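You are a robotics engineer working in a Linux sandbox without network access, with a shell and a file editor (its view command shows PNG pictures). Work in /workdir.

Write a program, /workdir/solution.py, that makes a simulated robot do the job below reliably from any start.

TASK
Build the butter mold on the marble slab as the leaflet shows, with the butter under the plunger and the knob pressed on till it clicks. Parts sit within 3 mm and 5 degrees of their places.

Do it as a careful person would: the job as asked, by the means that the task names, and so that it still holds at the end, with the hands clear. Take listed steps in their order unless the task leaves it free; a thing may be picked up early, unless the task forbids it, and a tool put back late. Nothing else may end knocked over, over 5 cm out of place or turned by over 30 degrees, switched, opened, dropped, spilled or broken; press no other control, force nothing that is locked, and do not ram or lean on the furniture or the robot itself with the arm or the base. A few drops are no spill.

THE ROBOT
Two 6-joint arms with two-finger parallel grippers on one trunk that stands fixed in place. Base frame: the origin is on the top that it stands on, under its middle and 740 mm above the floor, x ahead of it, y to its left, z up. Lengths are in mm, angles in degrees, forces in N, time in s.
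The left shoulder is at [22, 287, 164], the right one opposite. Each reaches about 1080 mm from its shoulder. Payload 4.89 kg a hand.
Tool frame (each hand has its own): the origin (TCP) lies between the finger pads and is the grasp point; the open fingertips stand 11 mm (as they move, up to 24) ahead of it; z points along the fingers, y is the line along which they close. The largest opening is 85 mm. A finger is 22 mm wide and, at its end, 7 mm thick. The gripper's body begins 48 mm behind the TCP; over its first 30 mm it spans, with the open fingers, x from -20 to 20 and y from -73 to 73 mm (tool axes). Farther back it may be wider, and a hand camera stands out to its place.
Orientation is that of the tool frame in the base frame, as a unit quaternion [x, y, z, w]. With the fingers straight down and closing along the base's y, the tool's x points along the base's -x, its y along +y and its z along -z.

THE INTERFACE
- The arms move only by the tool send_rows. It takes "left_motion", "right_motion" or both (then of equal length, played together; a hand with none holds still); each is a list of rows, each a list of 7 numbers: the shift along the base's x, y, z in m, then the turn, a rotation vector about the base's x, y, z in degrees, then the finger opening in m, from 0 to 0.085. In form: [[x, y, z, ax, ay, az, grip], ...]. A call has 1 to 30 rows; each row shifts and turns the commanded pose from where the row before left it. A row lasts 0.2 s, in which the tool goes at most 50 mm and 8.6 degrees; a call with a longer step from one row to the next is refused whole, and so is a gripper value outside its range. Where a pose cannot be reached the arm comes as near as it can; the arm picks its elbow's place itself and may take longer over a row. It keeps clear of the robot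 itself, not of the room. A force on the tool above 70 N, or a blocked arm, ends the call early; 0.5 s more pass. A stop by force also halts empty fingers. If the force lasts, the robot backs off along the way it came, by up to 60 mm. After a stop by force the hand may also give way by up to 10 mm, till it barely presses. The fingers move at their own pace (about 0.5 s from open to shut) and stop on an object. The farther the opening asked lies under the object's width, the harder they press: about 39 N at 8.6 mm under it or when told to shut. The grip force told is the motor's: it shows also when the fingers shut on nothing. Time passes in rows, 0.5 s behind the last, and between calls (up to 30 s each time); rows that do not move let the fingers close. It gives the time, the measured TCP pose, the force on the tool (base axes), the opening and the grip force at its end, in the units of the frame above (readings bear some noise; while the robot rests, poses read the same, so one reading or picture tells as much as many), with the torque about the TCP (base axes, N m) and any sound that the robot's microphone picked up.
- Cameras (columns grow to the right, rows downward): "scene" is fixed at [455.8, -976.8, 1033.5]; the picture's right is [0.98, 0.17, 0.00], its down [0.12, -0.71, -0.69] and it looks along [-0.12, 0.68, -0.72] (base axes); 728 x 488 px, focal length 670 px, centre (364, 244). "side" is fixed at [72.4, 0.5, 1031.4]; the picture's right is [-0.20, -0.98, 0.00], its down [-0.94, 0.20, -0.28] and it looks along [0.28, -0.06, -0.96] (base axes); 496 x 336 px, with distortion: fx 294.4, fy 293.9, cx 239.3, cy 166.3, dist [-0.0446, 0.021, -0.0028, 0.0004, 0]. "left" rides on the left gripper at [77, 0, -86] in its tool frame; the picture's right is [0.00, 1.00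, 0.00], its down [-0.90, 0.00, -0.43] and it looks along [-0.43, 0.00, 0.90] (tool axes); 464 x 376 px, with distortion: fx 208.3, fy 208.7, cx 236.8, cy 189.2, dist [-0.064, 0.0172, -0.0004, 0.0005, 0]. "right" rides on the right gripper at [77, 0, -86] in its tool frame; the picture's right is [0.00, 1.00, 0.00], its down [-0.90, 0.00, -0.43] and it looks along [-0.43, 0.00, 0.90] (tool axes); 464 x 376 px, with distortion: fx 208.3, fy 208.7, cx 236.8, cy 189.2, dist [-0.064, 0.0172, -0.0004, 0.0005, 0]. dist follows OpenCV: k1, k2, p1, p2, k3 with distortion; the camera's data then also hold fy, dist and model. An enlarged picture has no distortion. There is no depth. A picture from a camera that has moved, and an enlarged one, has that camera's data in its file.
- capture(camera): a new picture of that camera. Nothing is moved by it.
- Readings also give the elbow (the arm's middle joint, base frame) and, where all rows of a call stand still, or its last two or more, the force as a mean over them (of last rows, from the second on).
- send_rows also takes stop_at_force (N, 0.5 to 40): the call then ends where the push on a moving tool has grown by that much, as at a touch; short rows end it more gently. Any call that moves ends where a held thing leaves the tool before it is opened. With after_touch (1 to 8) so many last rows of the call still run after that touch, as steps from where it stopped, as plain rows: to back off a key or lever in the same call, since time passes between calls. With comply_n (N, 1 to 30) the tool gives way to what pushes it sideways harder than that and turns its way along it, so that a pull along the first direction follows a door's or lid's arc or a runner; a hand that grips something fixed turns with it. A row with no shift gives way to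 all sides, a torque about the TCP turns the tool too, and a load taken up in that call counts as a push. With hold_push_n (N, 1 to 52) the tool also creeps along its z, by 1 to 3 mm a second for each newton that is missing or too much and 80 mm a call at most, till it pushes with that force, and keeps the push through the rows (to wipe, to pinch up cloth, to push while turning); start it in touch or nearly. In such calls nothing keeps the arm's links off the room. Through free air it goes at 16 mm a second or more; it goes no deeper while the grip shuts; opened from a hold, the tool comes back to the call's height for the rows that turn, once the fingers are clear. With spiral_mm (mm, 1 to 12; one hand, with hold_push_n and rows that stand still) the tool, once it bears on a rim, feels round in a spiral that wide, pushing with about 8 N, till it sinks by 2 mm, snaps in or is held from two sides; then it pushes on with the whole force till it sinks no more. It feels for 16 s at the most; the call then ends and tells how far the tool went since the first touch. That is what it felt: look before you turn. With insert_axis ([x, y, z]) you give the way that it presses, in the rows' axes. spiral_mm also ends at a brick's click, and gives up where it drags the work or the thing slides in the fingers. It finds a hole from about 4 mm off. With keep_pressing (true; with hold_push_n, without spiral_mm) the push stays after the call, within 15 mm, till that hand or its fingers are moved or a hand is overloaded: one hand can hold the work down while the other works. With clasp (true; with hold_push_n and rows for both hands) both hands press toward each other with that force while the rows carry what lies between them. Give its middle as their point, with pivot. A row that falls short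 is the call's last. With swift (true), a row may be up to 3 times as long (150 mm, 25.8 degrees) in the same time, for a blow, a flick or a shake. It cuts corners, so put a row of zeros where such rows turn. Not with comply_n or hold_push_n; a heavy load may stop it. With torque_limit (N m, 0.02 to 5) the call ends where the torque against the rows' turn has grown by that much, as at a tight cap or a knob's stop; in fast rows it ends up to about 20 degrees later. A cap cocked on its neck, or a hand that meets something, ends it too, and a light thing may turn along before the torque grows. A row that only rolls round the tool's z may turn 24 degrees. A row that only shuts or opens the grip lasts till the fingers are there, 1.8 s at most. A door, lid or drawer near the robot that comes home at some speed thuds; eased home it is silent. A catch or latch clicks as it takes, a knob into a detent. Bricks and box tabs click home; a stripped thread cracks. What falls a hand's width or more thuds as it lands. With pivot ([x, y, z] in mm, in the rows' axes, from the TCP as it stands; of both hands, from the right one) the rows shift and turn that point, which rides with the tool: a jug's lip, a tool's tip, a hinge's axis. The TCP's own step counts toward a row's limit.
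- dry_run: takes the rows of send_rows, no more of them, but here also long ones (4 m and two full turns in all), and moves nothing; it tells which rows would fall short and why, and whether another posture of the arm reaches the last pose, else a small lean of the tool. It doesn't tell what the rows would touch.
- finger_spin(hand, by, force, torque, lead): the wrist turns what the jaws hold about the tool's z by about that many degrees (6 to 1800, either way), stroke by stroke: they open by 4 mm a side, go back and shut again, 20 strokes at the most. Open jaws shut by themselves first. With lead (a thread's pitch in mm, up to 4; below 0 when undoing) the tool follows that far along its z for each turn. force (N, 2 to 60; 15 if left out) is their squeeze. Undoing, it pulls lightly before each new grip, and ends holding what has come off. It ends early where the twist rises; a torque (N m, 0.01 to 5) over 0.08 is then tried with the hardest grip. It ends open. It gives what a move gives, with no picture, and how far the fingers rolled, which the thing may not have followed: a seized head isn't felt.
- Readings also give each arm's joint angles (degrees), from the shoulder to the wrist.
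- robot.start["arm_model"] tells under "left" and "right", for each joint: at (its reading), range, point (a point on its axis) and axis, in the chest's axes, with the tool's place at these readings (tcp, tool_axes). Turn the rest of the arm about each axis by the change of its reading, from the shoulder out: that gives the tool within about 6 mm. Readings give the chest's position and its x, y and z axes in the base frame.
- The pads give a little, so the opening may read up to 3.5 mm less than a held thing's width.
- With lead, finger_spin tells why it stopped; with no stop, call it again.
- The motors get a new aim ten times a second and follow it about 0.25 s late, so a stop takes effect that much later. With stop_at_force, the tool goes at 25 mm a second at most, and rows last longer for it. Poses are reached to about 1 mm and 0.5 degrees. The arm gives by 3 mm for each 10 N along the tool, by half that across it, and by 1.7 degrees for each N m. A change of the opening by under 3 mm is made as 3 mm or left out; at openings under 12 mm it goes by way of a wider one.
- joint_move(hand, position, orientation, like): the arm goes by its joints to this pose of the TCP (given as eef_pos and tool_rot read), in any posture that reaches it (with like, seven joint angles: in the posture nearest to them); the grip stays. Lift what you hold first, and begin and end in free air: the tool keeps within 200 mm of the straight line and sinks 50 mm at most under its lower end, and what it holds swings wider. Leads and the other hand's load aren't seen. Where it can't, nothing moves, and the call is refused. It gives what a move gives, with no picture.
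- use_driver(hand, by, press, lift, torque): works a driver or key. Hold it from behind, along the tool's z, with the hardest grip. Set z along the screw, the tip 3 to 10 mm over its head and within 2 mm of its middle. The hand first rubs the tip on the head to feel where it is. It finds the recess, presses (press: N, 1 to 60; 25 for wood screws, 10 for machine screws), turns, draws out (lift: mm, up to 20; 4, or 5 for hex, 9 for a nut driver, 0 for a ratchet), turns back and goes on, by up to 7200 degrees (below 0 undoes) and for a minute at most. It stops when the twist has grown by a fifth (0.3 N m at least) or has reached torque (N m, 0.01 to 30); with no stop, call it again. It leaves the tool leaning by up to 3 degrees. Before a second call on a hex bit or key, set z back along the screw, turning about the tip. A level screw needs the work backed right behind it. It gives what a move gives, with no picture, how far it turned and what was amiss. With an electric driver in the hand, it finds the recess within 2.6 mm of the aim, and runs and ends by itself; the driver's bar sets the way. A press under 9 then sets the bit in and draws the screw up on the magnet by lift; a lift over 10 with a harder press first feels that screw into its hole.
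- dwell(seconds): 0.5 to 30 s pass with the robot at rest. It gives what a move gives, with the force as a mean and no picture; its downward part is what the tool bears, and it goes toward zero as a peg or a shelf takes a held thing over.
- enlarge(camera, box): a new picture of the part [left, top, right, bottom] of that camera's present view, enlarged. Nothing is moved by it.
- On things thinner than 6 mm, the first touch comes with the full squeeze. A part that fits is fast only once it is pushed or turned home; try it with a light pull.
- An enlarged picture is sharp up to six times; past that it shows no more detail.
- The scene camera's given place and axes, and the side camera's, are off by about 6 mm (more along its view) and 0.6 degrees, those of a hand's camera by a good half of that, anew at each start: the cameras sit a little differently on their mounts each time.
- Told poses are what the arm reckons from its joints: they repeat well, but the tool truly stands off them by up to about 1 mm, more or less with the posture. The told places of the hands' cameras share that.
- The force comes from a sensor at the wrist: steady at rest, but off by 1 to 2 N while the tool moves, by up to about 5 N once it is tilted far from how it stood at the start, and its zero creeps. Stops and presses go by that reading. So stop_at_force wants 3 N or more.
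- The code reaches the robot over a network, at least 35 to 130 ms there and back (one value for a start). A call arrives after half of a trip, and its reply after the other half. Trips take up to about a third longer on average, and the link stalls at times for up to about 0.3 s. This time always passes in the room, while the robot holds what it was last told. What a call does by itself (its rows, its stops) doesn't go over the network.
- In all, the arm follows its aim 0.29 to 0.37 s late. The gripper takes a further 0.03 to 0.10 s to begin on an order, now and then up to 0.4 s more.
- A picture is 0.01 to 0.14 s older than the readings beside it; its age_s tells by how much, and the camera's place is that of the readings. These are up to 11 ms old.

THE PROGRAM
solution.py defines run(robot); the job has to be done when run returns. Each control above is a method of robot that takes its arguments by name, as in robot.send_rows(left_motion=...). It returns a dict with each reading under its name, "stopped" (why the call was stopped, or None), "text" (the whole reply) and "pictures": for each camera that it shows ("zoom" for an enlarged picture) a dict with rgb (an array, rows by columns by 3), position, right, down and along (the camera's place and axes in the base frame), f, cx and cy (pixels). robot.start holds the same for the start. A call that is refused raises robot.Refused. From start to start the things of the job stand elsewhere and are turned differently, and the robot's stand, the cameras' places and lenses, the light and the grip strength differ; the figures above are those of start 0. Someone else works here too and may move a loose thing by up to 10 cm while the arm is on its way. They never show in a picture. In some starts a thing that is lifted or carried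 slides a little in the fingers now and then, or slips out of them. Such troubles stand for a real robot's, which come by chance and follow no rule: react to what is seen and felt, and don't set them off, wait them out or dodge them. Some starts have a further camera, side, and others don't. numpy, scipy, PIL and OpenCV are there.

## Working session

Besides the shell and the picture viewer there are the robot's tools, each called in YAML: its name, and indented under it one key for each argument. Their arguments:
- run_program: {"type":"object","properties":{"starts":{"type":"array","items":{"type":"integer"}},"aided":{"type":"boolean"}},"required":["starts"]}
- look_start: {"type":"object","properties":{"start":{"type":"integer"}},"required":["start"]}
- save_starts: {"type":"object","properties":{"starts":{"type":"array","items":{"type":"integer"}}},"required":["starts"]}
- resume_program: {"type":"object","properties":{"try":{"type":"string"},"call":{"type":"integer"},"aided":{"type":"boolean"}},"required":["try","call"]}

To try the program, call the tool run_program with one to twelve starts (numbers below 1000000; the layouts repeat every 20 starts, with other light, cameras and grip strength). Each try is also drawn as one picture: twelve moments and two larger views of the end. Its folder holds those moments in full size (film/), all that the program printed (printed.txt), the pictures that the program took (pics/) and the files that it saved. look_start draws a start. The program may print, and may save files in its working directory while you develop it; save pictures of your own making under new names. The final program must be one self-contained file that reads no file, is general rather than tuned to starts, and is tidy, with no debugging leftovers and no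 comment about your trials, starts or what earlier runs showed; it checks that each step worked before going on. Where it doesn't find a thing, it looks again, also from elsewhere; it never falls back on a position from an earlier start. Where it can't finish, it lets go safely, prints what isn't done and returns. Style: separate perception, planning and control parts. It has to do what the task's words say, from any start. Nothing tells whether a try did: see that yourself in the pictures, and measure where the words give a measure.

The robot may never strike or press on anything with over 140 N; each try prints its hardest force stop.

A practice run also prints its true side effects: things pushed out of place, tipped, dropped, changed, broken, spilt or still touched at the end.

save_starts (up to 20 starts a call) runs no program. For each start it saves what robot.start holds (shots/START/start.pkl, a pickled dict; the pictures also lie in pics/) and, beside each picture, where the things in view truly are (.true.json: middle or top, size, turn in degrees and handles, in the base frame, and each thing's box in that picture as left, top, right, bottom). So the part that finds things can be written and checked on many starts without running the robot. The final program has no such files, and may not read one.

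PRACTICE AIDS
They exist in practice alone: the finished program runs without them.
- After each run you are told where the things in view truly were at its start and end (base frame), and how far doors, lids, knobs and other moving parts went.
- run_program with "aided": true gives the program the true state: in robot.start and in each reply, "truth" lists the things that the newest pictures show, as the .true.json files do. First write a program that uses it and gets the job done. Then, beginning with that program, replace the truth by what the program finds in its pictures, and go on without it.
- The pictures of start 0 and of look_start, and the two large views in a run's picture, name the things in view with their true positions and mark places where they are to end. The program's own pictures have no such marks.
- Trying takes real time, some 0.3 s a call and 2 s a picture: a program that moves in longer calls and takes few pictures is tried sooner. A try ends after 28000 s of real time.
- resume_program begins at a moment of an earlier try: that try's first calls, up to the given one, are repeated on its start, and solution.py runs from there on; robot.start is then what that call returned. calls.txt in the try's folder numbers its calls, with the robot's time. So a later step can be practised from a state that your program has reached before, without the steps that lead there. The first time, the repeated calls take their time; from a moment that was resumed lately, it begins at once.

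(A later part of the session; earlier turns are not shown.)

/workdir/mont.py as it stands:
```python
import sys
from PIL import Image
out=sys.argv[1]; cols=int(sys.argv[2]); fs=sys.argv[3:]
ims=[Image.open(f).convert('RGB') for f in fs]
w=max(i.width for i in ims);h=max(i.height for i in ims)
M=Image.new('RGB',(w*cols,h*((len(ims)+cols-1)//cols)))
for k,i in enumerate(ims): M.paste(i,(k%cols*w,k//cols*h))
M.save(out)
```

```bash
cd /workdir && cat src/50_job.py
```

```text
# ======================================================================================
# Job
# ======================================================================================

TRIES = 12
BUTTER_SQUEEZE = 5.5                    # about 8 N, which holds the butter and leaves no dent
PUSH_DEPTHS = (18, 25)
LOOKOUTS = {"right": [HOME["right"], shift(220, -200, 350) @ DOWN, shift(380, -120, 380) @ DOWN],
            "left": [HOME["left"], shift(260, 160, 380) @ DOWN, shift(380, 200, 380) @ DOWN]}


class Mover:
    """Moves the hands, and what they hold, among the known things."""

    def __init__(self, arms, scene):
        self.arms, self.scene = arms, scene
        self.loads, self.holds = dict.fromkeys(HANDS), dict.fromkeys(HANDS, np.eye(4))

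    @property
    def holder(self):
        return next((hand for hand in HANDS if self.loads[hand] is not None), None)

    def stance(self, hand):
        tool, load = self.arms.tool(hand), self.loads[hand]
        if load is not None:
            load.pose = tool @ self.holds[hand]
        return Stance(hand, tool, self.arms.gap(hand), load, self.holds[hand])

    def space(self, hand, *later_stances):
        return Space(self.scene, self.stance(hand), [self.stance(OTHER[hand]), *later_stances])

    def withdraw(self, hand):
        """Takes the hand straight out into the open, if it is not there."""
        if not self.arms.in_usual_posture(hand):
            self.arms.swing_home(hand)
        space, tool = self.space(hand), self.arms.tool(hand)
        if not space.is_open(tool, TRAVEL_MARGIN - 4):
            directions = (UP, -tool[:3, 2]) if self.loads[hand] else (-tool[:3, 2], UP)
            ends = (space.way_out(directions, 15, margin) for margin in (0, -12))
            self.arms.glide(hand, next((end for end in ends if end is not None), raised(tool, 50)))

    def go(self, hand, goal):
        if abs(untwist(inverse(goal) @ self.arms.tool(hand))).max() < 2:
            return
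        self.withdraw(hand)
        legs = self.space(hand).route(goal)
        if legs is None:
            raise Trouble(f"there is no free way for the {hand} hand")
        self.arms.travel(hand, legs, 40 if self.loads[hand] is None else 25)

    def go_home(self):
        """Sends the empty hands home; a hand that is in the other's way goes first."""
        hands = [hand for hand in HANDS if self.loads[hand] is None]
        for hand in hands:
            self.withdraw(hand)
        for hand in hands:
            if self.space(hand).route(HOME[hand]) is None:
                self.go(OTHER[hand], HOME[OTHER[hand]])
            self.go(hand, HOME[hand])
            self.arms.set_fingers(hand, WIDE_OPEN)

    def go_viewing(self, hand, target, options, watch=None, later_stances=()):
        legs = plan_view(self.space(hand, *later_stances), target, options, watch)
        if legs:
            self.arms.travel(hand, legs)
        return bool(legs)

    def leave_start(self):
        """Draws the hands back from the leaflet and the wall, then takes them home."""
        for hand in HANDS:
            tool = self.arms.tool(hand)
            self.arms.glide(hand, shift(min(0, 380 - tool[0, 3]), 0, 0) @ tool, 30)
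        self.go_home()

    def confirm_held(self):
        hand = self.holder
        if hand and not self.arms.grips_something(hand):
            part, self.loads[hand] = self.loads[hand], None
            self.scene.lose(part)
            raise Trouble(f"the {part} slipped out of the fingers")


class Surveyor:
    """Looks with the hands' cameras to keep the scene known."""

    def __init__(self, mover, lenses):
        self.mover, self.arms, self.scene, self.lenses = mover, mover.arms, mover.scene, lenses
        self.gains, self.mounts = {}, {hand: np.eye(4) for hand in HANDS}

    def look(self, hand, target=None, radius=None):
        """A view of all that the hand's camera sees, or of that radius around the target."""
        stance, lens = self.mover.stance(hand), self.lenses[hand]
        size = np.array(lens["rgb"].shape[1::-1])
        corner, extent = np.zeros(2), size
        if target is not None:
            local = apply(inverse(stance.tool @ CAMERA), target)
            focus = lens["f"] / max(local[2], 30)
            extent = size * np.clip(2 * radius * focus / size[1], 1 / 6, 1)
            middle = [lens["cx"], lens["cy"]] + focus * local[:2]
            corner = (middle - extent / 2).clip(0, size - extent)
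        picture = self.arms.picture(hand, [*corner, *(corner + extent)])
        if hand not in self.gains:
            self.gains[hand] = white_balance(picture["rgb"])
        return View(picture, self.gains[hand], self.mounts[hand],
                    screens(stance, self.mover.stance(OTHER[hand])))

    def look_at(self, hand, thing, border=15):
        return self.look(hand, thing.centre, thing.shape.radius + border)

    def lookouts(self, hands):
        """Takes the hands to one lookout after another, and gives the one that has arrived."""
        for index, hand in itertools.product(range(len(LOOKOUTS["left"])), hands):
            if index and not self.mover.space(hand).route(LOOKOUTS[hand][index]):
                self.mover.go_home()
            self.mover.go(hand, LOOKOUTS[hand][index])
            yield hand

    def spot(self, shape, hand, askew):
        """The best agreement and pose of the shape among the unexplained patches of its colour."""
        scene, wide, fixture = self.scene, self.look(hand), shape in (SLAB, TRAY, RACK)
        evidence = evidence_for(shape.colour, wide, scene.things, scene.wall)
        least = 0.2 * (shape.radius * wide.scale(wide.onto_level(wide.size / 2, 20))) ** 2
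        found = [(0, None)]
        for pixel in blobs_in(evidence, least):
            supports = [0] if fixture else supports_under(scene, wide, pixel)
            rough = [guess for support in supports for score, guess in best_guesses(
                shape, poses_under(shape, wide, pixel, support, askew), [wide], [evidence], 8)
                if score > 0.25]
            if rough:
                trial = Thing(shape, rough[0])
                near = self.look_at(hand, trial, 30)
                score = best_fit(trial, rough, [near], scene.things, LEVEL if fixture else GROUNDED)
                found.append((score * min(1, near.frames(trial.corners).mean() / 0.8), trial.pose))
        return best_of(found)

    def find(self, thing):
        """Looks for the thing all over the table; tells whether it was found."""
        self.scene.lose(thing)
        hands = HANDS if thing.shape in (TRAY, BUTTER, PLUNGER, YOKE, KNOB) else HANDS[::-1]
        score, place = 0, None
        for askew in (False, True) if thing.shape.grips else (False,):
            for hand in self.lookouts(hands):
                score, place = best_of([(score, place), self.spot(thing.shape, hand, askew)])
                if score > PLAIN:
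                    break
            if score > SURE + 0.05:
                break
        if score > SEEN:
            self.scene.regain(thing, place)
        return score > SEEN

    def find_leaflet(self):
        for _ in self.lookouts(HANDS):
            leaflet = leaflet_in([self.look(hand) for hand in HANDS])
            if leaflet is not None:
                self.scene.wall = leaflet.pose[0, 3] + 175
                self.scene.things += [leaflet, Thing(HANGINGS, shift(self.scene.wall, 0, 0))]
                return
        raise Trouble("the leaflet is not to be seen")

    def calibrate(self, hand):
        """Finds how the hand's camera sits on its mount, from several views of the slab."""
        slab = self.scene.slab
        if slab not in self.scene.things and not self.find(slab):
            raise Trouble("the slab is not to be seen")
        self.mover.go_home()
        views = [self.look_at(hand, slab)]
        for azimuth, slant, distance in ((180, 30, 280), (70, 25, 240), (-70, 25, 260), (0, 5, 220)):
            options = [(abs(off) / 30, bearing(azimuth + off, slant), distance)
                       for off in (0, -30, 30)]
            if self.mover.go_viewing(hand, slab.centre, options):
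                views.append(self.look_at(hand, slab))
        score, change = fit_mount(slab, views, self.scene.things)
        if len(views) < 3 or score < (SURE if self.scene.setbacks > 1 else PLAIN):
            self.scene.lose(slab)
            raise Trouble(f"the views of the {hand} camera do not agree")
        self.mounts[hand] = self.mounts[hand] @ change

    def survey(self):
        persist(self.scene, self.mover.leave_start)
        persist(self.scene, self.find_leaflet)
        for hand in HANDS:
            persist(self.scene, self.calibrate, hand)
        persist(self.scene, self.mover.go_home)
        for shape in [step.shape for step in STEPS] + [RACK, TRAY]:
            persist(self.scene, self.find, Thing(shape))

    def review(self, shape):
        """From home, notices what has been moved; finds that again, and lost parts of the shape."""
        scene = self.scene
        sought = [thing for thing in scene.lost if thing.shape is shape]
        for hand in HANDS:
            loose = [thing for thing in scene.things if thing.shape.colour and thing not in scene.mold]
            sought += gone_from(self.look(hand), loose, scene.things)
            for thing in sought:
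                scene.lose(thing)
        for thing in sought:
            self.find(thing)
            self.mover.go_home()

    def two_views(self, part):
        """Views of the part from two sides, by the nearer hand."""
        hand = min(HANDS, key=lambda hand: length(HOME[hand][:3, 3] - part.centre))
        views = []
        self.mover.go_home()
        for _ in range(2):
            options = sides_to_inspect([view.eye - part.centre for view in views])
            if self.mover.go_viewing(hand, part.centre, options, part.corners[::7] + 12 * UP):
                views.append(self.look_at(hand, part, 20))
        return views or [self.look_at(hand, part, 20)]

    def inspect(self, part):
        """Finds the exact pose of a loose part."""
        if locate(part, self.two_views(part), self.scene) < SURE:
            self.scene.lose(part)
            raise Trouble(f"the {part} does not lie where it was seen")

    def inspect_level(self, part):
        """Finds where a part lies on the floor of the mold."""
        scene, hand = self.scene, "right"
        self.mover.go_home()
        self.mover.go_viewing(hand, part.centre, [(0, UP, 190), (1, UP, 240)], part.corners[::7] + 30 * UP)
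        views = [self.look_at(hand, part, 25)]
        fit({scene.slab: FIXED, **dict.fromkeys(scene.built, SNUG), part: LEVEL}, views, scene.things,
            FINE + (0.7,))

    def confirm_unmoved(self, hand, part):
        expected = part.pose
        score = best_fit(part, [expected], [self.look_at(hand, part)], self.scene.things, GROUNDED)
        distance, degrees = part.deviation(expected)
        part.pose = expected
        if score < SEEN or distance > 5 or degrees > 8:
            raise Trouble(f"the {part} has moved")

    def confirm_slab(self, hand):
        """Notices from the hand's view if the slab has been moved, and then measures it anew."""
        scene, slab, former = self.scene, self.scene.slab, self.scene.slab.pose
        views = [self.look_at(hand, slab, 60)]
        staying = best_fit(slab, [former], views, scene.things, FIXED)
        if staying > PLAIN or locate(slab, views, scene) < max(SEEN, staying + 0.15):
            slab.pose = former
            return
        scene.carry_along(former)
        former = slab.pose
        locate(slab, self.two_views(slab), scene)
        scene.carry_along(former)
        raise Trouble("the slab has been moved")

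    def measure(self, part, target, guesses=(), freedom=FREE):
        """Fits the part and the mold to a view of each camera; gives the part's agreement."""
        scene, goal = self.scene, apply(target, part.shape.centre)
        radius = max(part.shape.radius + length(part.centre - goal) / 2 + 15, 65)
        middle, expected = (part.centre + goal) / 2, part.pose
        views = [self.look(hand, middle, radius) for hand in HANDS]
        if best_fit(part, [expected], views, scene.things, freedom) < PLAIN and guesses:
            best_fit(part, [expected, *guesses], views, scene.things, freedom)
        fit({scene.slab: FIXED, **dict.fromkeys(scene.built, SNUG), part: freedom}, views,
            scene.things, FINE + (0.7,))
        return agreement(part, views, scene.things)

    def measure_hold(self, hand, target):
        """Finds how the part truly sits in the fingers; if it has slid far, plans have to change."""
        self.mover.confirm_held()
        stance = self.mover.stance(hand)
        part = stance.load
        if self.measure(part, target, slid_poses(stance.tool, stance.hold)) < SEEN:
            raise Trouble(f"the {part} is not to be seen in the fingers")
        distance, degrees = part.deviation(stance.tool @ stance.hold)
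        part.pose = Thing(part.shape, stance.tool @ stance.hold).nearest(part.pose)
        self.mover.holds[hand] = inverse(stance.tool) @ part.pose
        if distance > 6 or degrees > 7:
            raise Trouble(f"the {part} has slid in the fingers")


class Builder:
    """Carries out the leaflet's steps."""

    def __init__(self, robot):
        self.arms, self.scene = Arms(robot), Scene()
        self.mover = Mover(self.arms, self.scene)
        self.eyes = Surveyor(self.mover, robot.start["pictures"])
        self.puts_left = 0

    def choose(self, step):
        """The loose part for the step, with its pose known exactly."""
        self.eyes.review(step.shape)
        parts = self.scene.loose(step.shape)
        if not parts:
            raise Trouble(f"the {step.shape.name} is not to be seen")
        nearest = min(parts, key=lambda part: part.deviation(self.scene.seat(step))[0])
        plan = None
        if len(parts) > 1 and nearest.deviation(self.scene.seat(step))[0] > 100:
            plan = plan_pick(self.scene, parts, seating(self.scene, step))
        part = plan[0].load if plan else nearest
        self.eyes.inspect(part)
        return part

    def grasp(self, stance, way):
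        """From outside, moves the open fingers round the stance's load and closes them."""
        arms, hand, part = self.arms, stance.hand, stance.load
        if arms.feel(hand, part.pose @ inverse(stance.hold), 6, 4):
            arms.glide(hand, way.outside)
            raise Trouble(f"the fingers met something on the way to the {part}")
        arms.set_fingers(hand, stance.opening - (BUTTER_SQUEEZE if part.shape is BUTTER else 10))
        if not arms.grips_something(hand) or abs(arms.gap(hand) - stance.opening + 1) > 3.5:
            arms.set_fingers(hand, way.opening)
            arms.glide(hand, way.outside)
            raise Trouble(f"the fingers did not close on the {part}")
        self.mover.loads[hand], self.mover.holds[hand] = part, stance.hold

    def release(self, hand, way):
        """Opens the fingers and takes them away from the part."""
        self.arms.set_fingers(hand, way.opening)
        self.mover.loads[hand] = None
        self.arms.glide(hand, way.outside @ inverse(way.tool) @ self.arms.tool(hand))

    def pick(self, stance, way):
        arms, mover, hand = self.arms, self.mover, stance.hand
        mover.go(way.other.hand, way.other.tool)
        arms.set_fingers(hand, way.opening)
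        mover.go(hand, way.outside)
        self.eyes.confirm_unmoved(hand, stance.load)
        self.grasp(stance, way)
        arms.glide(hand, way.above, 10)
        mover.confirm_held()

    def hand_over(self, handover):
        arms, mover, taker = self.arms, self.mover, handover.taker
        giver = OTHER[taker.hand]
        mover.go(taker.hand, HOME[taker.hand])
        mover.go(giver, handover.giving.tool)
        arms.set_fingers(taker.hand, handover.taking.opening)
        mover.go(taker.hand, handover.taking.outside)
        self.eyes.measure_hold(giver, taker.tool @ taker.hold)
        self.grasp(taker, handover.taking)
        self.release(giver, handover.giving)
        mover.go_home()
        mover.confirm_held()

    def touch(self, hand, way):
        """Sets the fingertips down on a part's top."""
        arms = self.arms
        self.mover.go_home()
        arms.set_fingers(hand, way.opening)
        self.mover.go(hand, way.outside)
        if (arms.feel(hand, raised(way.tool, 5), 4) or not arms.feel(hand, raised(way.tool, -7), 3, 1)):
            raise Trouble("the part is not felt where it was seen")

    def drag(self, part, travels):
        """Slides the part under the fingertips by the first of the travels that a hand can make."""
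        for travel in travels[:20]:
            plan = plan_touch(self.scene, part, 20, spread(50, 25), travel)
            if plan:
                break
        else:
            raise Trouble(f"no finger can get at the {part}")
        arms, (hand, way) = self.arms, plan
        self.touch(hand, way)
        start = raised(arms.tool(hand), -1.2)
        arms.glide(hand, start)
        arms.feel(hand, shift(*travel) @ start, 10, min(4, length(travel) / 4))
        part.pose = shift(*(arms.tool(hand) - start)[:2, 3], 0) @ part.pose
        arms.rise(hand, 8)
        self.mover.withdraw(hand)

    def post_observer(self, hand, goal, delivery):
        """Puts the other hand where its camera sees the held part and its place from the side."""
        stance, target, way = self.mover.stance(hand), delivery.target, delivery.way
        shape = stance.load.shape
        self.mover.go_viewing(
            OTHER[hand], apply(target, shape.centre) + goal.entry / 2 * UP,
            sides_to_observe(way.tool[:3, 1]),
            apply(raised(target, goal.entry + 5), shape.corners[::5]),
            [replace(stance, tool=way.tool), replace(stance, tool=way.outside)])

    def align(self, hand, step, target):
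        """Brings the part just over its place, watching it; gives that place as last seen."""
        arms, mover, part = self.arms, self.mover, self.mover.loads[hand]
        for _ in range(4):
            self.eyes.measure_hold(hand, target)
            target = part.nearest(self.scene.seat(step))
            over = raised(target, step.entry + 4)
            miss = steps_between(np.array([part.pose, over]))[0]
            tool = over @ inverse(mover.holds[hand])
            if max(length(miss[:2]), length(miss[3:])) > 3:
                arms.glide(hand, raised(tool, max(5, -miss[2])), 8)
            if arms.feel(hand, tool, 8, 5):
                mover.confirm_held()
                raise Trouble(f"the {part} met something over its place")
            if length(miss[:3]) < 2 and length(miss[3:]) < 1.5:
                break
        return target

    def lower(self, hand, bottom, beyond):
        """Lowers the part to that height of the tool, or up to beyond it; tells whether it did."""
        arms = self.arms
        for remedy in (None, arms.ease_in, arms.spiral, arms.spiral):
            if remedy:
                remedy(hand)
            arms.feel(hand, raised(arms.aims[hand], bottom - beyond - arms.aims[hand][2, 3]), 4, 1.5)
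            self.mover.confirm_held()
            if arms.clicked or arms.tool(hand)[2, 3] - bottom < 2.5:
                return True
        return False

    def put(self, step, goal, delivery):
        """Seats the held part."""
        arms, mover, hand = self.arms, self.mover, self.mover.holder
        part = mover.loads[hand]
        mover.go(hand, delivery.way.above)
        self.post_observer(hand, goal, delivery)
        self.eyes.confirm_slab(OTHER[hand])
        target = self.align(hand, step, delivery.target)
        over, bottom = arms.tool(hand), goal.release(target, mover.stance(hand)).tool
        if not self.lower(hand, bottom[2, 3], 0 if goal.brim else 2):
            arms.feel(hand, raised(arms.aims[hand], over[2, 3] - arms.aims[hand][2, 3] + 10), 15)
            raise Trouble(f"the {part} does not go down into its place")
        self.release(hand, delivery.way)
        part.pose = target
        if self.eyes.measure(part, target, freedom=LEVEL if goal.brim else FREE) < SEEN:
            self.scene.lose(part)
            raise Trouble(f"the {part} is not to be seen where it was let go")

    def centre(self, step, part):
        """Slides the butter, which has play between the boards, to the middle of the mold."""
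        for _ in range(3):
            self.eyes.inspect_level(part)
            target = part.nearest(self.scene.slab.pose @ step.place)
            travel = (apply(target, part.shape.centre) - part.centre) * [1, 1, 0]
            if not 1.5 < length(travel) < 7:
                return
            self.drag(part, [travel])

    def let_go(self):
        """Lays the held part down by feel, on a free spot if there is a way to one."""
        arms, mover, scene, hand = self.arms, self.mover, self.scene, self.mover.holder
        stance = mover.stance(hand)
        part = stance.load
        plans = (plan_placing(scene, stance, parking(scene, part, rest)) for rest in part.shape.rests)
        plan = next(filter(None, plans), None)
        if plan:
            with contextlib.suppress(Trouble):
                mover.go(hand, plan.way.above)
        tool = arms.tool(hand)
        arms.feel(hand, raised(tool, -tool[2, 3]), 5)
        arms.set_fingers(hand, arms.gap(hand) + 20)
        mover.loads[hand] = None
        mover.withdraw(hand)
        scene.lose(part)

    def sits(self, step, part):
        distance, degrees = part.deviation(self.scene.slab.pose @ step.place)
        return distance < 3 and degrees < 4.5

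    def replan(self, goal):
        """A new delivery for a part that is still held; failing that, lays the part down."""
        mover, self.puts_left = self.mover, self.puts_left - 1
        plans = (plan_delivery(self.scene, mover.stance(mover.holder), goal, handovers)
                 for handovers in range(3 if self.puts_left > 0 else 0))
        delivery = next(filter(None, plans), None)
        if delivery is None:
            self.let_go()
            raise Trouble("the part had to be laid down again")
        return delivery

    def fetch(self, part, goal):
        """Takes the part up and gives its delivery; one that is hemmed in is slid into the clear."""
        plan = plan_pick(self.scene, [part], goal)
        if plan is None:
            self.drag(part, drags_into_the_clear(self.scene, part))
            raise Trouble(f"the {part} had to be slid into the clear")
        stance, way, delivery = plan
        self.puts_left, self.arms.clicked = 4, False
        self.pick(stance, way)
        return delivery

    def advance(self, step):
        """Brings a part for the step into its place."""
        mover, goal = self.mover, seating(self.scene, step)
        mover.confirm_held()
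        mover.go_home()
        part = mover.loads[mover.holder] if mover.holder else self.choose(step)
        if mover.holder or part.deviation(self.scene.seat(step))[0] > (7 if goal.brim else 3):
            delivery = self.replan(goal) if mover.holder else self.fetch(part, goal)
            for handover in delivery.handovers:
                self.hand_over(handover)
            self.put(step, goal, delivery)
        if goal.brim:
            self.centre(step, part)
        if not self.sits(step, part):
            raise Trouble(f"the {part} is not in its place yet")
        self.scene.built.append(part)

    def press_knob(self):
        """Presses the knob on with shut fingertips, briskly: butter flows under a lasting load."""
        arms, scene = self.arms, self.scene
        for depth in PUSH_DEPTHS:
            if arms.clicked:
                return
            self.mover.go_home()
            self.eyes.measure(scene.built[-1], scene.seat(STEPS[-1]))
            plan = plan_touch(scene, scene.built[-1], 0, (0,))
            if plan is None:
                raise Trouble("no hand can press on the knob")
            hand, way = plan
            self.touch(hand, way)
            arms.push(hand, depth)
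            arms.rise(hand, 25)
        if not arms.clicked:
            raise Trouble("the knob has not clicked")

    def build(self):
        self.eyes.survey()
        for step in STEPS[len(self.scene.built):]:
            persist(self.scene, self.advance, step)
        persist(self.scene, self.press_knob)

    def stand_clear(self):
        if self.mover.holder:
            self.let_go()
        self.mover.go_home()

    def shortcomings(self):
        """What is not done, in words."""
        missing = [f"the {step.name} is not in its place"
                   for step, part in itertools.zip_longest(STEPS, self.scene.built)
                   if part is None or not self.sits(step, part)]
        return missing + ([] if self.arms.clicked else ["the knob is not pressed on"])


def persist(scene, action, *arguments):
    """Does the action, trying again after trouble."""
    for scene.setbacks in range(TRIES):
        try:
            return action(*arguments)
        except Trouble as trouble:
            print(f"Trying again: {trouble}.")
    raise Trouble("the same step went wrong too often")


def run(robot):
    builder = Builder(robot)
    for action in (builder.build, functools.partial(persist, builder.scene, builder.stand_clear)):
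        try:
            action()
        except Trouble as trouble:
            print(f"Stopped: {trouble}.")
    shortcomings = builder.shortcomings()
    print(f"Not done: {'; '.join(shortcomings)}." if shortcomings else "The butter mold is built.")
```

```bash
cd /workdir && cat dev/dbg.py res.sh build.sh; cat dev/h2.py dev/h3.py dev/t12.py; ls runs/039_start77 | head -80
```

```text
# ---- development aids (not part of the final program) ----
import pickle, time, traceback
np.set_printoptions(precision=2, suppress=True, linewidth=170)
DBG = dict(n=0, b=None, calls=0, base=0, out=open('log.txt', 'w'))
SHAPES = {s.name: s for s in (LONG, SHORT, BUTTER, PLUNGER, YOKE, KNOB, SLAB, TRAY, RACK, LEAFLET, CAMERA_POST, HANGINGS)}
def _overlay(v, things, scenery):
    im = np.clip(v.rgb * 1.2, 0, 255).astype(np.uint8)
    for t in things:
        m = match_edges(t, v, scenery, 1.0)
        if m is None: continue
        good = (m.weights > .3) & (abs(m.offsets) < max(.7, 1 / v.scale(t.centre)))
        for p, g in zip(v.project(apply(t.pose, m.marks)), good):
            cv2.circle(im, tuple(p.round().astype(int).tolist()), 0, (0, 255, 255) if g else (255, 0, 255), 2)
    return cv2.copyMakeBorder(im, 0, max(0, 384 - im.shape[0]), 0, max(0, 464 - im.shape[1]), 0)[:384, :464]
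def _save(tag, views, things, scenery):
    DBG['n'] += 1
    cv2.imwrite(f"o{DBG['n']:03d}_{tag.replace(' ', '_')}.jpg", np.hstack([_overlay(v, things, scenery) for v in views])[..., ::-1])
    return DBG['n']
def _say(*a, loud=False):
    head = f"[{DBG['calls'] + DBG['base']:3d} {DBG['b'].arms.reading['clock']:5.0f}]"
    _print(head, *a, file=DBG['out'], flush=True)
    if loud: _print(head, *a)
_print = print
def print(*a): _say(*a, loud=True)
def _wrap(owner, name, after):
    inner = owner[name] if isinstance(owner, dict) else getattr(owner, name)
    def outer(*a, **k):
        t0 = time.process_time(); DBG['depth'] = DBG.get('depth', 0) + 1
        try: r = inner(*a, **k)
        finally: DBG['depth'] -= 1
        DBG['dt'] = time.process_time() - t0
        after(r, *a, **k); return r
    if isinstance(owner, dict): owner[name] = outer
    else: setattr(owner, name, outer)
def _ypr(T): return Rotation.from_matrix(T[:3, :3]).as_euler('ZYX', degrees=True).round(1)
def _fitted(r, t, g, v, s, *f):
    import sys
    if sys._getframe(2).f_code.co_name != 'measure':
        _say(f"  fit {t} {r:.2f}", t.centre.round(1), _ypr(t.pose), '#', _save(f'fit_{t}', v, [t], s), f"{DBG['dt']:.1f}s", sys._getframe(2).f_code.co_name)
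_wrap(globals(), 'best_fit', _fitted)
def _agree(r, t, v, s): DBG['views'] = v
_wrap(globals(), 'agreement', _agree)
def _measured(r, b, part, target, *g, **k):
    _say(f"  measure {part} {r:.2f} off", untwist(inverse(part.nearest(target)) @ part.pose), '#', _save(f'm_{part}', DBG['views'], b.scene.mold + [part], b.scene.things), f"{DBG['dt']:.1f}s", _truth(part))
_wrap(Surveyor, 'measure', _measured)
def _F(a, h): return np.array(a.reading[h + '_contact_force'])
_wrap(Arms, 'feel', lambda r, a, h, g, f, p=0: _say('  feel', h, 'stop' if r else 'free', 'left', (g[:3, 3] - a.tool(h)[:3, 3]).round(2), 'F', _F(a, h), '' if 'as was asked' in (a.reading['stopped'] or 'as was asked') else a.reading['stopped']))
_wrap(globals(), 'fit_mount', lambda r, t, v, s: _say(f'  mount {r[0]:.2f}', t.centre, _ypr(t.pose), untwist(r[1]), '#', _save('mount', v, [t], s), f"{DBG['dt']:.1f}s"))
_wrap(Arms, 'push', lambda r, a, h, f, **k: _say('  push', h, f, k, a.tool(h)[:3, 3], 'F', _F(a, h), a.reading['stopped'] or ''))
_wrap(Arms, 'set_fingers', lambda r, a, h, o: o < 84 and _say('  fingers', h, round(o, 1), 'gap', a.gap(h), 'N', a.reading[h + '_gripper_force']))
_wrap(globals(), 'plan_pick', lambda r, sc, p, g: _say('plan_pick', r and (r[0].hand, str(r[0].load), r[1].tool[:3, 3].round(), 'lean', int(angle(r[1].tool[:3, 2], -UP)), 'open', r[1].opening, 'reared' * int(r[1].other.tool[2, 3] > 400), 'handovers', len(r[2].handovers), 'seat lean', int(angle(r[2].way.tool[:3, 2], -UP))), f"{DBG['dt']:.1f}s"))
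_wrap(Arms, 'ease_in', lambda r, a, h: _say('  ease', h, a.tool(h)[:3, 3], 'F', _F(a, h), (a.reading['stopped'] or '')[22:90]))
_wrap(Arms, 'spiral', lambda r, a, h: _say('  spiral', h, a.tool(h)[:3, 3], 'F', _F(a, h), (a.reading['stopped'] or '')[22:90]))
_wrap(Builder, 'drag', lambda r, b, p, t: _say('DRAG', p, p.centre, len(t), t[0]))
_wrap(Builder, 'hand_over', lambda r, b, h: _say('HANDOVER done'))
_wrap(Surveyor, 'inspect_level', lambda r, e, p: _say('  level', p, untwist(inverse(p.nearest(e.scene.slab.pose @ STEPS[4].place)) @ p.pose), _truth(p)))
def _looked(r, e, hand, *a): DBG['last_view'] = r
_wrap(Surveyor, 'look', _looked)
def _dump(r, e, p):
    v = DBG['last_view']; n = _save('level', [v], e.scene.mold + [p], e.scene.things)
    pickle.dump(dict(rgb=v.rgb.astype(np.float16), mounted=v.mounted, focal=v.focal, middle=v.middle, things=[(str(t), t.pose) for t in e.scene.mold + [p]], truth=DBG.get('truth')), open(f'level_{n}.pkl', 'wb'))
_wrap(Surveyor, 'inspect_level', _dump)
def _truth(part):
    T = {t['name']: t for t in DBG.get('truth') or []}
    if part.shape is BUTTER and 'cold butter block' in T and 'marble slab' in T:
        return 'TRUE', turn('z', -heading(part.pose))[:3, :3] @ (np.array(T['cold butter block']['centre']) - T['marble slab']['centre'])
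    return ''
_wrap(globals(), 'plan_view', lambda r, s, *a: (r is None or DBG['dt'] > 4) and _say('plan_view', s.stance.hand, r is not None, f"{DBG['dt']:.1f}s"))
_wrap(globals(), 'gone_from', lambda r, v, t, s: r and _say('gone', [str(x) for x in r], '#', _save('gone', [v], r, s), loud=True))
def _state(b):
    sc = b.scene; every = sc.things + sc.lost
    S = dict(things=[(str(t), t.pose, t in sc.lost) for t in every], built=[every.index(t) for t in sc.built], wall=sc.wall, gains=b.eyes.gains, mounts=b.eyes.mounts, asked=b.arms.asked,
             lenses={h: dict(f=l['f'], cx=l['cx'], cy=l['cy'], shape=l['rgb'].shape) for h, l in b.eyes.lenses.items() if h in HANDS}, call=DBG['calls'] + DBG['base'])
    pickle.dump(S, open(f"state_{S['call']}.pkl", 'wb')); _say('STATE', len(sc.built), 'built')
_wrap(Surveyor, 'survey', lambda r, e: _state(DBG['b']))
_wrap(Builder, 'advance', lambda r, b, step: _state(b))
class _Spy:
    def __init__(s, r): s.r = r; s.start = dict(r.start); s.start.setdefault('pictures', {}); s.Refused = r.Refused
    def __getattr__(s, n):
        def call(**k):
            DBG['calls'] += 1; r = getattr(s.r, n)(**k); DBG['text'] = r['text']; DBG['truth'] = r.get('truth') or DBG.get('truth')
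            extra = [l for l in r['text'].splitlines() if any(w in l.lower() for w in ('sound', 'snap', 'click', 'thud', 'heard', 'short', 'slip', 'touch')) and not l.startswith('stopped')]
            if extra or (r.get('stopped') and 'stop_at_force' not in k and 'spiral_mm' not in k): _say('      >>', n, r.get('stopped'), extra)
            return r
        return call
_init = Builder.__init__
def _new(s, r):
    _init(s, r); DBG['b'] = s
    if 'RESUME' in globals():
        S = pickle.loads(RESUME); sc = s.scene; every = [Thing(SHAPES[n], p) for n, p, _ in S['things']]
        sc.things = [t for t, e in zip(every, S['things']) if not e[2]]; sc.lost = [t for t in every if t not in sc.things]
        sc.built = [every[i] for i in S['built']]; sc.slab = next(t for t in every if t.shape is SLAB); sc.wall = S['wall']
        s.eyes.gains, s.eyes.mounts, s.arms.asked, DBG['base'] = S['gains'], S['mounts'], S['asked'], S['call']
        s.eyes.lenses = {h: dict(l, rgb=np.zeros(l['shape'])) for h, l in S['lenses'].items()}
        s.eyes.survey = lambda: None
Builder.__init__ = _new
_run = run
def run(robot):
    try: _run(_Spy(robot)); _say('END built', len(DBG['b'].scene.built), loud=True)
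    except Exception: _print(traceback.format_exc())
#!/bin/bash
# usage: res.sh RUN CALL [extras]: build a debug program that resumes from the saved state
cd /workdir; f=runs/$1/state_$2.pkl; shift; shift
python3 -c "print('\nRESUME =', repr(open('$f','rb').read()))" > /tmp/resume.py
./build.sh /tmp/resume.py dev/dbg.py "$@"
#!/bin/bash
# usage: build.sh [extra files to append]
cd /workdir; cat src/[0-9]*.py "$@" > solution.py; python3 -m py_compile solution.py && wc -l solution.py
import sys,pickle,glob,time,re,os; _d=f'/tmp/sol{os.getpid()}'; os.system(f'mkdir -p {_d}; cat /workdir/src/[0-9]*.py > {_d}/solution.py'); sys.path.insert(0,_d)
from solution import *
import solution as S
np.set_printoptions(precision=2,suppress=True,linewidth=170)
SHAPES = {s.name: s for s in (LONG, SHORT, BUTTER, PLUNGER, YOKE, KNOB, SLAB, TRAY, RACK, LEAFLET, CAMERA_POST, HANGINGS)}
def states(run): return sorted(glob.glob(f'/workdir/runs/{run}/state_*.pkl'),key=lambda f:int(f.split('_')[-1][:-4]))
def load(run,idx=-1):
    D=pickle.load(open(states(run)[idx],'rb')); sc=Scene(); every=[Thing(SHAPES[n],p) for n,p,_ in D['things']]
    sc.things=[t for t,e in zip(every,D['things']) if not e[2]]; sc.lost=[t for t in every if t not in sc.things]
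    sc.built=[every[i] for i in D['built']]; sc.slab=next(t for t in every if t.shape is SLAB); sc.wall=D['wall']
    if not sc.loose(HANGINGS): sc.things.append(Thing(HANGINGS,shift(sc.wall,0,0)))
    return sc
def put(thing,centre,ypr):
    thing.pose=shift(*centre)@pose(Rotation.from_euler('ZYX',ypr,degrees=True).as_matrix())@shift(*-thing.shape.centre)
def ypr(T): return Rotation.from_matrix(T[:3, :3]).as_euler('ZYX', degrees=True).round(1)
from h2 import *
import json
def pic(run,n):
    J=json.load(open(f'/workdir/runs/{run}/pics/{n:03d}_zoom.json')); J['rgb']=cv2.imread(f'/workdir/runs/{run}/pics/{n:03d}_zoom.png')[...,::-1].copy(); J['n']=n
    axes=np.array([J['right'],J['down'],J['along']]).T
    J['pose']=pose(Rotation.from_matrix(axes).as_matrix(),J['position'])
    return J
def pics(run): return sorted(int(os.path.basename(f)[:-9]) for f in glob.glob(f'/workdir/runs/{run}/pics/*_zoom.png'))
def truth(start):
    T=[]
    for c in ('scene','side','left','right'):
        f=f'/workdir/shots/{start}/pics/000_{c}.true.json'
        if os.path.exists(f): T+=json.load(open(f))['things']
    return T
def true_slab(start):
    t=next(t for t in truth(start) if t['name']=='marble slab'); return shift(*t['centre'][:2],0)@turn('z',t['yaw'])
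def overlay(v,things,scenery):
    im=np.clip(v.rgb*1.2,0,255).astype(np.uint8)
    for t in things:
        m=match_edges(t,v,scenery,1.0)
        if m is None: continue
        good=(m.weights>.3)&(abs(m.offsets)<max(.7,1/v.scale(t.centre)))
        for p,g in zip(v.project(apply(t.pose,m.marks)),good): cv2.circle(im,tuple(p.round().astype(int).tolist()),0,(0,255,255) if g else (255,0,255),2)
    return cv2.copyMakeBorder(im,0,max(0,384-im.shape[0]),0,max(0,464-im.shape[1]),0)[:384,:464]
def montage(ims,cols,out='/tmp/m.png'):
    h=max(i.shape[0] for i in ims); w=max(i.shape[1] for i in ims); M=np.zeros((h*((len(ims)+cols-1)//cols),w*cols,3),np.uint8)
    for n,i in enumerate(ims): M[n//cols*h:n//cols*h+i.shape[0],n%cols*w:n%cols*w+i.shape[1]]=i
    cv2.imwrite(out,M[...,::-1])
def by_call(run):
    calls=[int(l.split()[0]) for l in open(f'/workdir/runs/{run}/calls.txt') if 'enlarge' in l]
    return dict(zip(calls,pics(run)))
from h2 import *
def report(sc,part,step,drag=True):
    goal=seating(sc,step); t=time.time(); r=plan_pick(sc,[part],goal); dt=time.time()-t
    if r is None:
        s='NONE %.1fs'%dt
        if drag:
            t=time.time(); T=drags_into_the_clear(sc,part); d=next((d for d in T[:20] if plan_touch(sc,part,20,spread(50,25),d)),None)
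            s+=' drag %s %.1fs '%(d,time.time()-t)
            if d is not None: part.pose=shift(*d)@part.pose; s+=report(sc,part,step,drag-1 if drag is not True else 1)
        return s
    st,w,D=r; s='%s lean %d open %d other %s exit %s'%(st.hand,angle(w.tool[:3,2],-UP),w.opening-st.opening,'home' if w.other.tool[2,3]<400 else 'reared',int(angle(w.above[:3,3]-w.tool[:3,3],UP)))
    for h in D.handovers: s+=' -> hand(%s %d/%d)'%(h.taker.hand,angle(h.giving.tool[:3,2],-UP),angle(h.taking.tool[:3,2],-UP))
    return s+' -> seat lean %d %.1fs'%(angle(D.way.tool[:3,2],-UP),dt)
if __name__=='__main__':
  for run,c,a in (('019_start40',(207.5,-354,13.8),(121.6,4.5,-7.6)),('019_start41',(184,-288,14),(160.5,0,0)),('019_start43',(205,-283.6,16.6),(147.5,4.1,-17.7)),('019_start47',(137.8,-241.6,5.8),(71.5,0,0)),('019_start48',(134,-162,6),(96,0,0))):
    sc=load(run); y=sc.loose(YOKE)[0]; put(y,c,a); print(run,report(sc,y,STEPS[6]))
  sc=load('019_start45'); b=sc.loose(SHORT)[0]; put(b,(369.4,200.8,5),(0,0,90)); print(len(sc.built),report(sc,b,STEPS[len(sc.built)]))
  for n in (40,44,46,48):
    sc=load('019_start%d'%n,3); print(n,len(sc.built),report(sc,sc.loose(SHORT)[0],STEPS[3]))
calls.txt
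film
film.png
level_65.pkl
level_66.pkl
level_67.pkl
log.txt
o001_fit_slab.jpg
o002_mount.jpg
o003_mount.jpg
o004_fit_long_board.jpg
o005_fit_long_board.jpg
o006_fit_long_board.jpg
o007_fit_short_board.jpg
o008_fit_short_board.jpg
o009_fit_short_board.jpg
o010_fit_short_board.jpg
o011_fit_short_board.jpg
o012_fit_short_board.jpg
o013_fit_short_board.jpg
o014_fit_short_board.jpg
o015_fit_short_board.jpg
o016_fit_short_board.jpg
o017_fit_short_board.jpg
o018_fit_butter.jpg
o019_fit_plunger.jpg
o020_fit_plunger.jpg
o021_fit_yoke.jpg
o022_fit_yoke.jpg
o023_fit_knob.jpg
o024_fit_rack.jpg
o025_fit_rack.jpg
o026_fit_tray.jpg
o027_fit_long_board.jpg
o028_fit_long_board.jpg
o029_fit_slab.jpg
o030_m_long_board.jpg
o031_fit_slab.jpg
o032_m_long_board.jpg
o033_m_long_board.jpg
o034_m_long_board.jpg
o035_m_long_board.jpg
o036_m_long_board.jpg
o037_fit_long_board.jpg
o038_fit_long_board.jpg
o039_fit_slab.jpg
o040_fit_slab.jpg
o041_m_long_board.jpg
o042_m_long_board.jpg
o043_m_long_board.jpg
o044_m_long_board.jpg
o045_fit_short_board.jpg
o046_fit_short_board.jpg
o047_fit_slab.jpg
o048_m_short_board.jpg
o049_m_short_board.jpg
o050_m_short_board.jpg
o051_fit_short_board.jpg
o052_fit_short_board.jpg
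o053_fit_slab.jpg
o054_fit_slab.jpg
o055_m_short_board.jpg
o056_m_short_board.jpg
o057_m_short_board.jpg
o058_fit_butter.jpg
o059_fit_butter.jpg
o060_fit_slab.jpg
o061_m_butter.jpg
o062_m_butter.jpg
o063_m_butter.jpg
o064_m_butter.jpg
o065_level.jpg
o066_level.jpg
o067_level.jpg
o068_fit_plunger.jpg
o069_fit_plunger.jpg
o070_fit_slab.jpg
o071_m_plunger.jpg
o072_m_plunger.jpg
o073_m_plunger.jpg
```

```bash
cd /workdir && grep -n "Trying\|Stopped\|Not done" runs/039_start77/log.txt | head -30; tail -60 runs/039_start77/log.txt | cut -c1-220
```

```text
37:[ 86   148] Trying again: the long board has slid in the fingers.
165:[328   689] Trying again: the fingers did not close on the yoke.
190:[380   850] Trying again: the knob had to be slid into the clear.
199:[397   920] Trying again: the knob had to be slid into the clear.
207:[414   964] Trying again: the knob had to be slid into the clear.
215:[431  1038] Trying again: the knob had to be slid into the clear.
225:[450  1082] Trying again: the knob had to be slid into the clear.
234:[467  1156] Trying again: the knob had to be slid into the clear.
243:[484  1201] Trying again: the knob had to be slid into the clear.
252:[501  1245] Trying again: the knob had to be slid into the clear.
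261:[518  1287] Trying again: the knob had to be slid into the clear.
270:[535  1358] Trying again: the knob had to be slid into the clear.
278:[552  1424] Trying again: the knob had to be slid into the clear.
287:[569  1472] Trying again: the knob had to be slid into the clear.
288:[569  1472] Stopped: the same step went wrong too often.
289:[571  1477] Not done: the knob is not in its place; the knob is not pressed on.
[463  1150]   feel right stop left [-1.61 -1.1  -6.04] F [ 0.3 -0.4  0.4] 
[465  1153]   feel right free left [-0.47 -0.77 -3.  ] F [-1.6 -1.9  8.4] 
[467  1156] DRAG knob [258.29 -44.6   18.09] 65 [9.53 3.03 0.  ]
[467  1156] Trying again: the knob had to be slid into the clear.
[471  1163] plan_view right True 4.3s
[475  1176]   fit knob 0.93 [253.  -47.4  18.3] [ -8.8  13.5 177.3] # 92 0.7s locate
[475  1176] plan_pick None 0.4s
[477  1183]   fingers right 20 gap 20.1 N 0.1
[479  1192]   feel right free left [-0.73 -0.29  1.66] F [ 0.1  0.1 -0.1] 
[480  1195]   feel right stop left [-0.93 -0.39 -2.64] F [ 0.4 -0.4  0. ] 
[482  1198]   feel right stop left [-10.56  -7.08  -4.8 ] F [ 0.6 -0.2  0.9] 
[484  1201] DRAG knob [243.37 -55.09  18.29] 60 [-20.16 -14.78   0.  ]
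[484  1201] Trying again: the knob had to be slid into the clear.
[488  1208] plan_view right True 4.1s
[492  1222]   fit knob 0.88 [252.7 -47.9  18.2] [  0.   13.6 179.5] # 93 0.7s locate
[492  1222] plan_pick None 0.4s
[494  1229]   fingers right 20 gap 19.6 N 0.0
[496  1236]   feel right free left [-0.34 -0.57  0.86] F [ 0.3 -0.4  0. ] 
[497  1239]   feel right stop left [-0.74 -0.77 -2.54] F [ 0.3 -0.5  0.3] 
[499  1242]   feel right stop left [-8.97 -8.08 -5.1 ] F [0.7 0.2 0.9] 
[501  1245] DRAG knob [243.96 -57.47  18.19] 53 [-17.67 -17.68   0.  ]
[501  1245] Trying again: the knob had to be slid into the clear.
[505  1250] plan_view right True 4.7s
[509  1265]   fit knob 0.92 [251.9 -47.9  18.1] [  0.2  13.6 179.6] # 94 0.7s locate
[509  1265] plan_pick None 0.4s
[511  1271]   fingers left 20 gap 20.1 N 0.1
[513  1279]   feel left free left [0.51 0.29 0.28] F [-0.3 -0.7  0.3] 
[514  1281]   feel left stop left [ 0.11  0.49 -4.12] F [-0.2 -1.   0.9] 
[516  1284]   feel left stop left [-9.23 -8.23 -5.3 ] F [ 0.3 -0.3  2.3] 
[518  1287] DRAG knob [243.51 -57.41  18.11] 54 [-17.63 -17.73   0.  ]
[518  1287] Trying again: the knob had to be slid into the clear.
[522  1293] plan_view right True 4.3s
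[526  1308]   fit knob 0.95 [247.  -49.1  18.3] [ -7.4   0.  179.9] # 95 0.7s locate
[526  1308] plan_pick None 498.2s
[528  1343]   fingers right 20 gap 20.4 N 0.1
[530  1350]   feel right free left [-0.88  0.02 -0.91] F [0.2 0.  0.1] 
[531  1352]   feel right stop left [-0.78 -0.08 -5.81] F [0.3 0.6 0.4] 
[533  1355]   feel right free left [0.03 0.78 0.  ] F [-0.1 -0.5  1.5] 
[535  1358] DRAG knob [238.32 -44.88  18.32] 63 [-8.67  4.98  0.  ]
[535  1358] Trying again: the knob had to be slid into the clear.
[543  1373]   fit knob 0.94 [247.4 -49.2  17.8] [  0.5  -0.  179.4] # 96 0.6s locate
[543  1373] plan_pick None 518.6s
[545  1408]   fingers right 20 gap 20.4 N 0.0
[547  1416]   feel right free left [ 0.07 -0.57  0.69] F [ 0.  -0.2  0.2] 
[548  1418]   feel right stop left [-0.03 -0.57 -5.91] F [0.3 0.2 0.4] 
[550  1421]   feel right free left [-0.37 -0.45  0.  ] F [ 0.6  0.3 -0.3] 
[552  1424] DRAG knob [238.47 -44.97  17.82] 56 [-9.27  3.75  0.  ]
[552  1424] Trying again: the knob had to be slid into the clear.
[556  1431] plan_view right True 4.9s
[560  1449]   fit knob 0.97 [252.6 -48.6  17.8] [ -2.1  13.5 179. ] # 97 0.7s locate
[560  1449] plan_pick None 0.4s
[562  1456]   fingers left 20 gap 20.1 N 0.1
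[564  1463]   feel left free left [0.8  0.95 0.68] F [-0.2 -1.2  0.6] 
[565  1466]   feel left stop left [ 0.5   1.35 -4.22] F [ 0.1 -1.2  0.6] 
[567  1469]   feel left stop left [-9.81 -8.32 -5.3 ] F [ 0.  -0.9  2.2] 
[569  1472] DRAG knob [244.1  -57.25  17.81] 52 [-18.31 -17.02   0.  ]
[569  1472] Trying again: the knob had to be slid into the clear.
[569  1472] Stopped: the same step went wrong too often.
[571  1477] Not done: the knob is not in its place; the knob is not pressed on.
[571  1477] END built 7
```

```bash
cd /workdir && sed -n 166,192p runs/039_start77/log.txt | cut -c1-220; grep -n "knob" runs/039_start77/log.txt | head -5; ls runs/039_start77 | tail -45; python3 mont.py /tmp/a.png 2 runs/039_start77/o023_fit_knob.jpg runs/039_start77/o08[5-7]*knob.jpg runs/039_start77/o095*
```

```text
[331   696] gone ['yoke'] # 76
[334   696]   fit yoke 0.91 [ 128.7 -266.1   11.3] [69.7 -2.9 -0.3] # 77 0.2s spot
[338   703]   fit yoke 0.87 [ 128.3 -265.6    6.4] [70.3  0.2 -0.2] # 78 0.7s locate
[338   703] plan_pick ('right', 'yoke', array([ 131., -258.,   28.]), 'lean', 20, 'open', 56, '', 'handovers', 0, 'seat lean', 20) 0.7s
[339   706]   fingers right 56 gap 56.4 N 0.0
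[341   709]   fit yoke 0.96 [ 127.9 -265.4    6.4] [70.3  0.2 -0.6] # 79 0.1s confirm_unmoved
[342   714]   feel right free left [-0.97  1.19 -0.73] F [0.2 0.3 0.3] 
[343   716]   fingers right 26 gap 36.0 N 38.5
[349   746]   fit slab 0.70 [265.5  74.   14. ] [76.9 -0.  -0. ] # 80 0.6s confirm_slab
[351   746]   measure yoke 0.90 off [-1.35  0.54 89.23 -0.11  0.05  0.43] # 81 1.1s 
[352   750]   feel right free left [ 0.36 -0.34  0.37] F [ 0.9 -1.  -1.1] 
[354   750]   measure yoke 0.89 off [-0.45 -0.3  48.53 -0.05 -0.01 -0.12] # 82 1.1s 
[355   752]   feel right free left [ 0.21 -0.52  0.46] F [ 0.9 -1.4 -0.8] 
[357   761]   feel right stop left [-0.13 -0.41 -2.84] F [ 0.8 -1.  -0.1] 
[358   762]   fingers right 56 gap 55.9 N 0.0
[361   764]   measure yoke 0.90 off [-0.47  0.44  0.46  0.15 -0.09 -0.22] # 83 1.1s 
[361   764] STATE 7 built
[371   800]   fit knob 0.90 [248.4 -51.1  18.1] [  1.1   0.  179.9] # 84 0.7s locate
[371   800] plan_pick None 497.9s
[373   834]   fingers left 20 gap 20.4 N 0.0
[375   842]   feel left free left [0.26 0.73 0.41] F [ 0.  -1.5  0.3] 
[376   844]   feel left stop left [-0.14  0.83 -5.09] F [-0.3 -1.3  1.1] 
[378   847]   feel left free left [-0.38  0.8  -0.7 ] F [ 0.4 -1.1  0. ] 
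[380   850] DRAG knob [248.56 -41.87  18.14] 61 [-0.18 10.    0.  ]
[380   850] Trying again: the knob had to be slid into the clear.
[384   855] plan_view right True 4.0s
[388   869]   fit knob 0.91 [248.7 -47.6  18.1] [ -0.3  -0.1 179.9] # 85 0.6s locate
23:[ 61    84]   fit knob 0.91 [247.6 -53.3  23.9] [   7.2    0.1 -179.7] # 23 0.5s spot
183:[371   800]   fit knob 0.90 [248.4 -51.1  18.1] [  1.1   0.  179.9] # 84 0.7s locate
189:[380   850] DRAG knob [248.56 -41.87  18.14] 61 [-0.18 10.    0.  ]
190:[380   850] Trying again: the knob had to be slid into the clear.
192:[388   869]   fit knob 0.91 [248.7 -47.6  18.1] [ -0.3  -0.1 179.9] # 85 0.6s locate
o064_m_butter.jpg
o065_level.jpg
o066_level.jpg
o067_level.jpg
o068_fit_plunger.jpg
o069_fit_plunger.jpg
o070_fit_slab.jpg
o071_m_plunger.jpg
o072_m_plunger.jpg
o073_m_plunger.jpg
o074_fit_yoke.jpg
o075_fit_yoke.jpg
o076_gone.jpg
o077_fit_yoke.jpg
o078_fit_yoke.jpg
o079_fit_yoke.jpg
o080_fit_slab.jpg
o081_m_yoke.jpg
o082_m_yoke.jpg
o083_m_yoke.jpg
o084_fit_knob.jpg
o085_fit_knob.jpg
o086_fit_knob.jpg
o087_fit_knob.jpg
o088_gone.jpg
o089_fit_knob.jpg
o090_fit_knob.jpg
o091_fit_knob.jpg
o092_fit_knob.jpg
o093_fit_knob.jpg
o094_fit_knob.jpg
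o095_fit_knob.jpg
o096_fit_knob.jpg
o097_fit_knob.jpg
pics
printed.txt
solution.py
state_113.pkl
state_151.pkl
state_182.pkl
state_212.pkl
state_284.pkl
state_312.pkl
state_361.pkl
state_67.pkl
```

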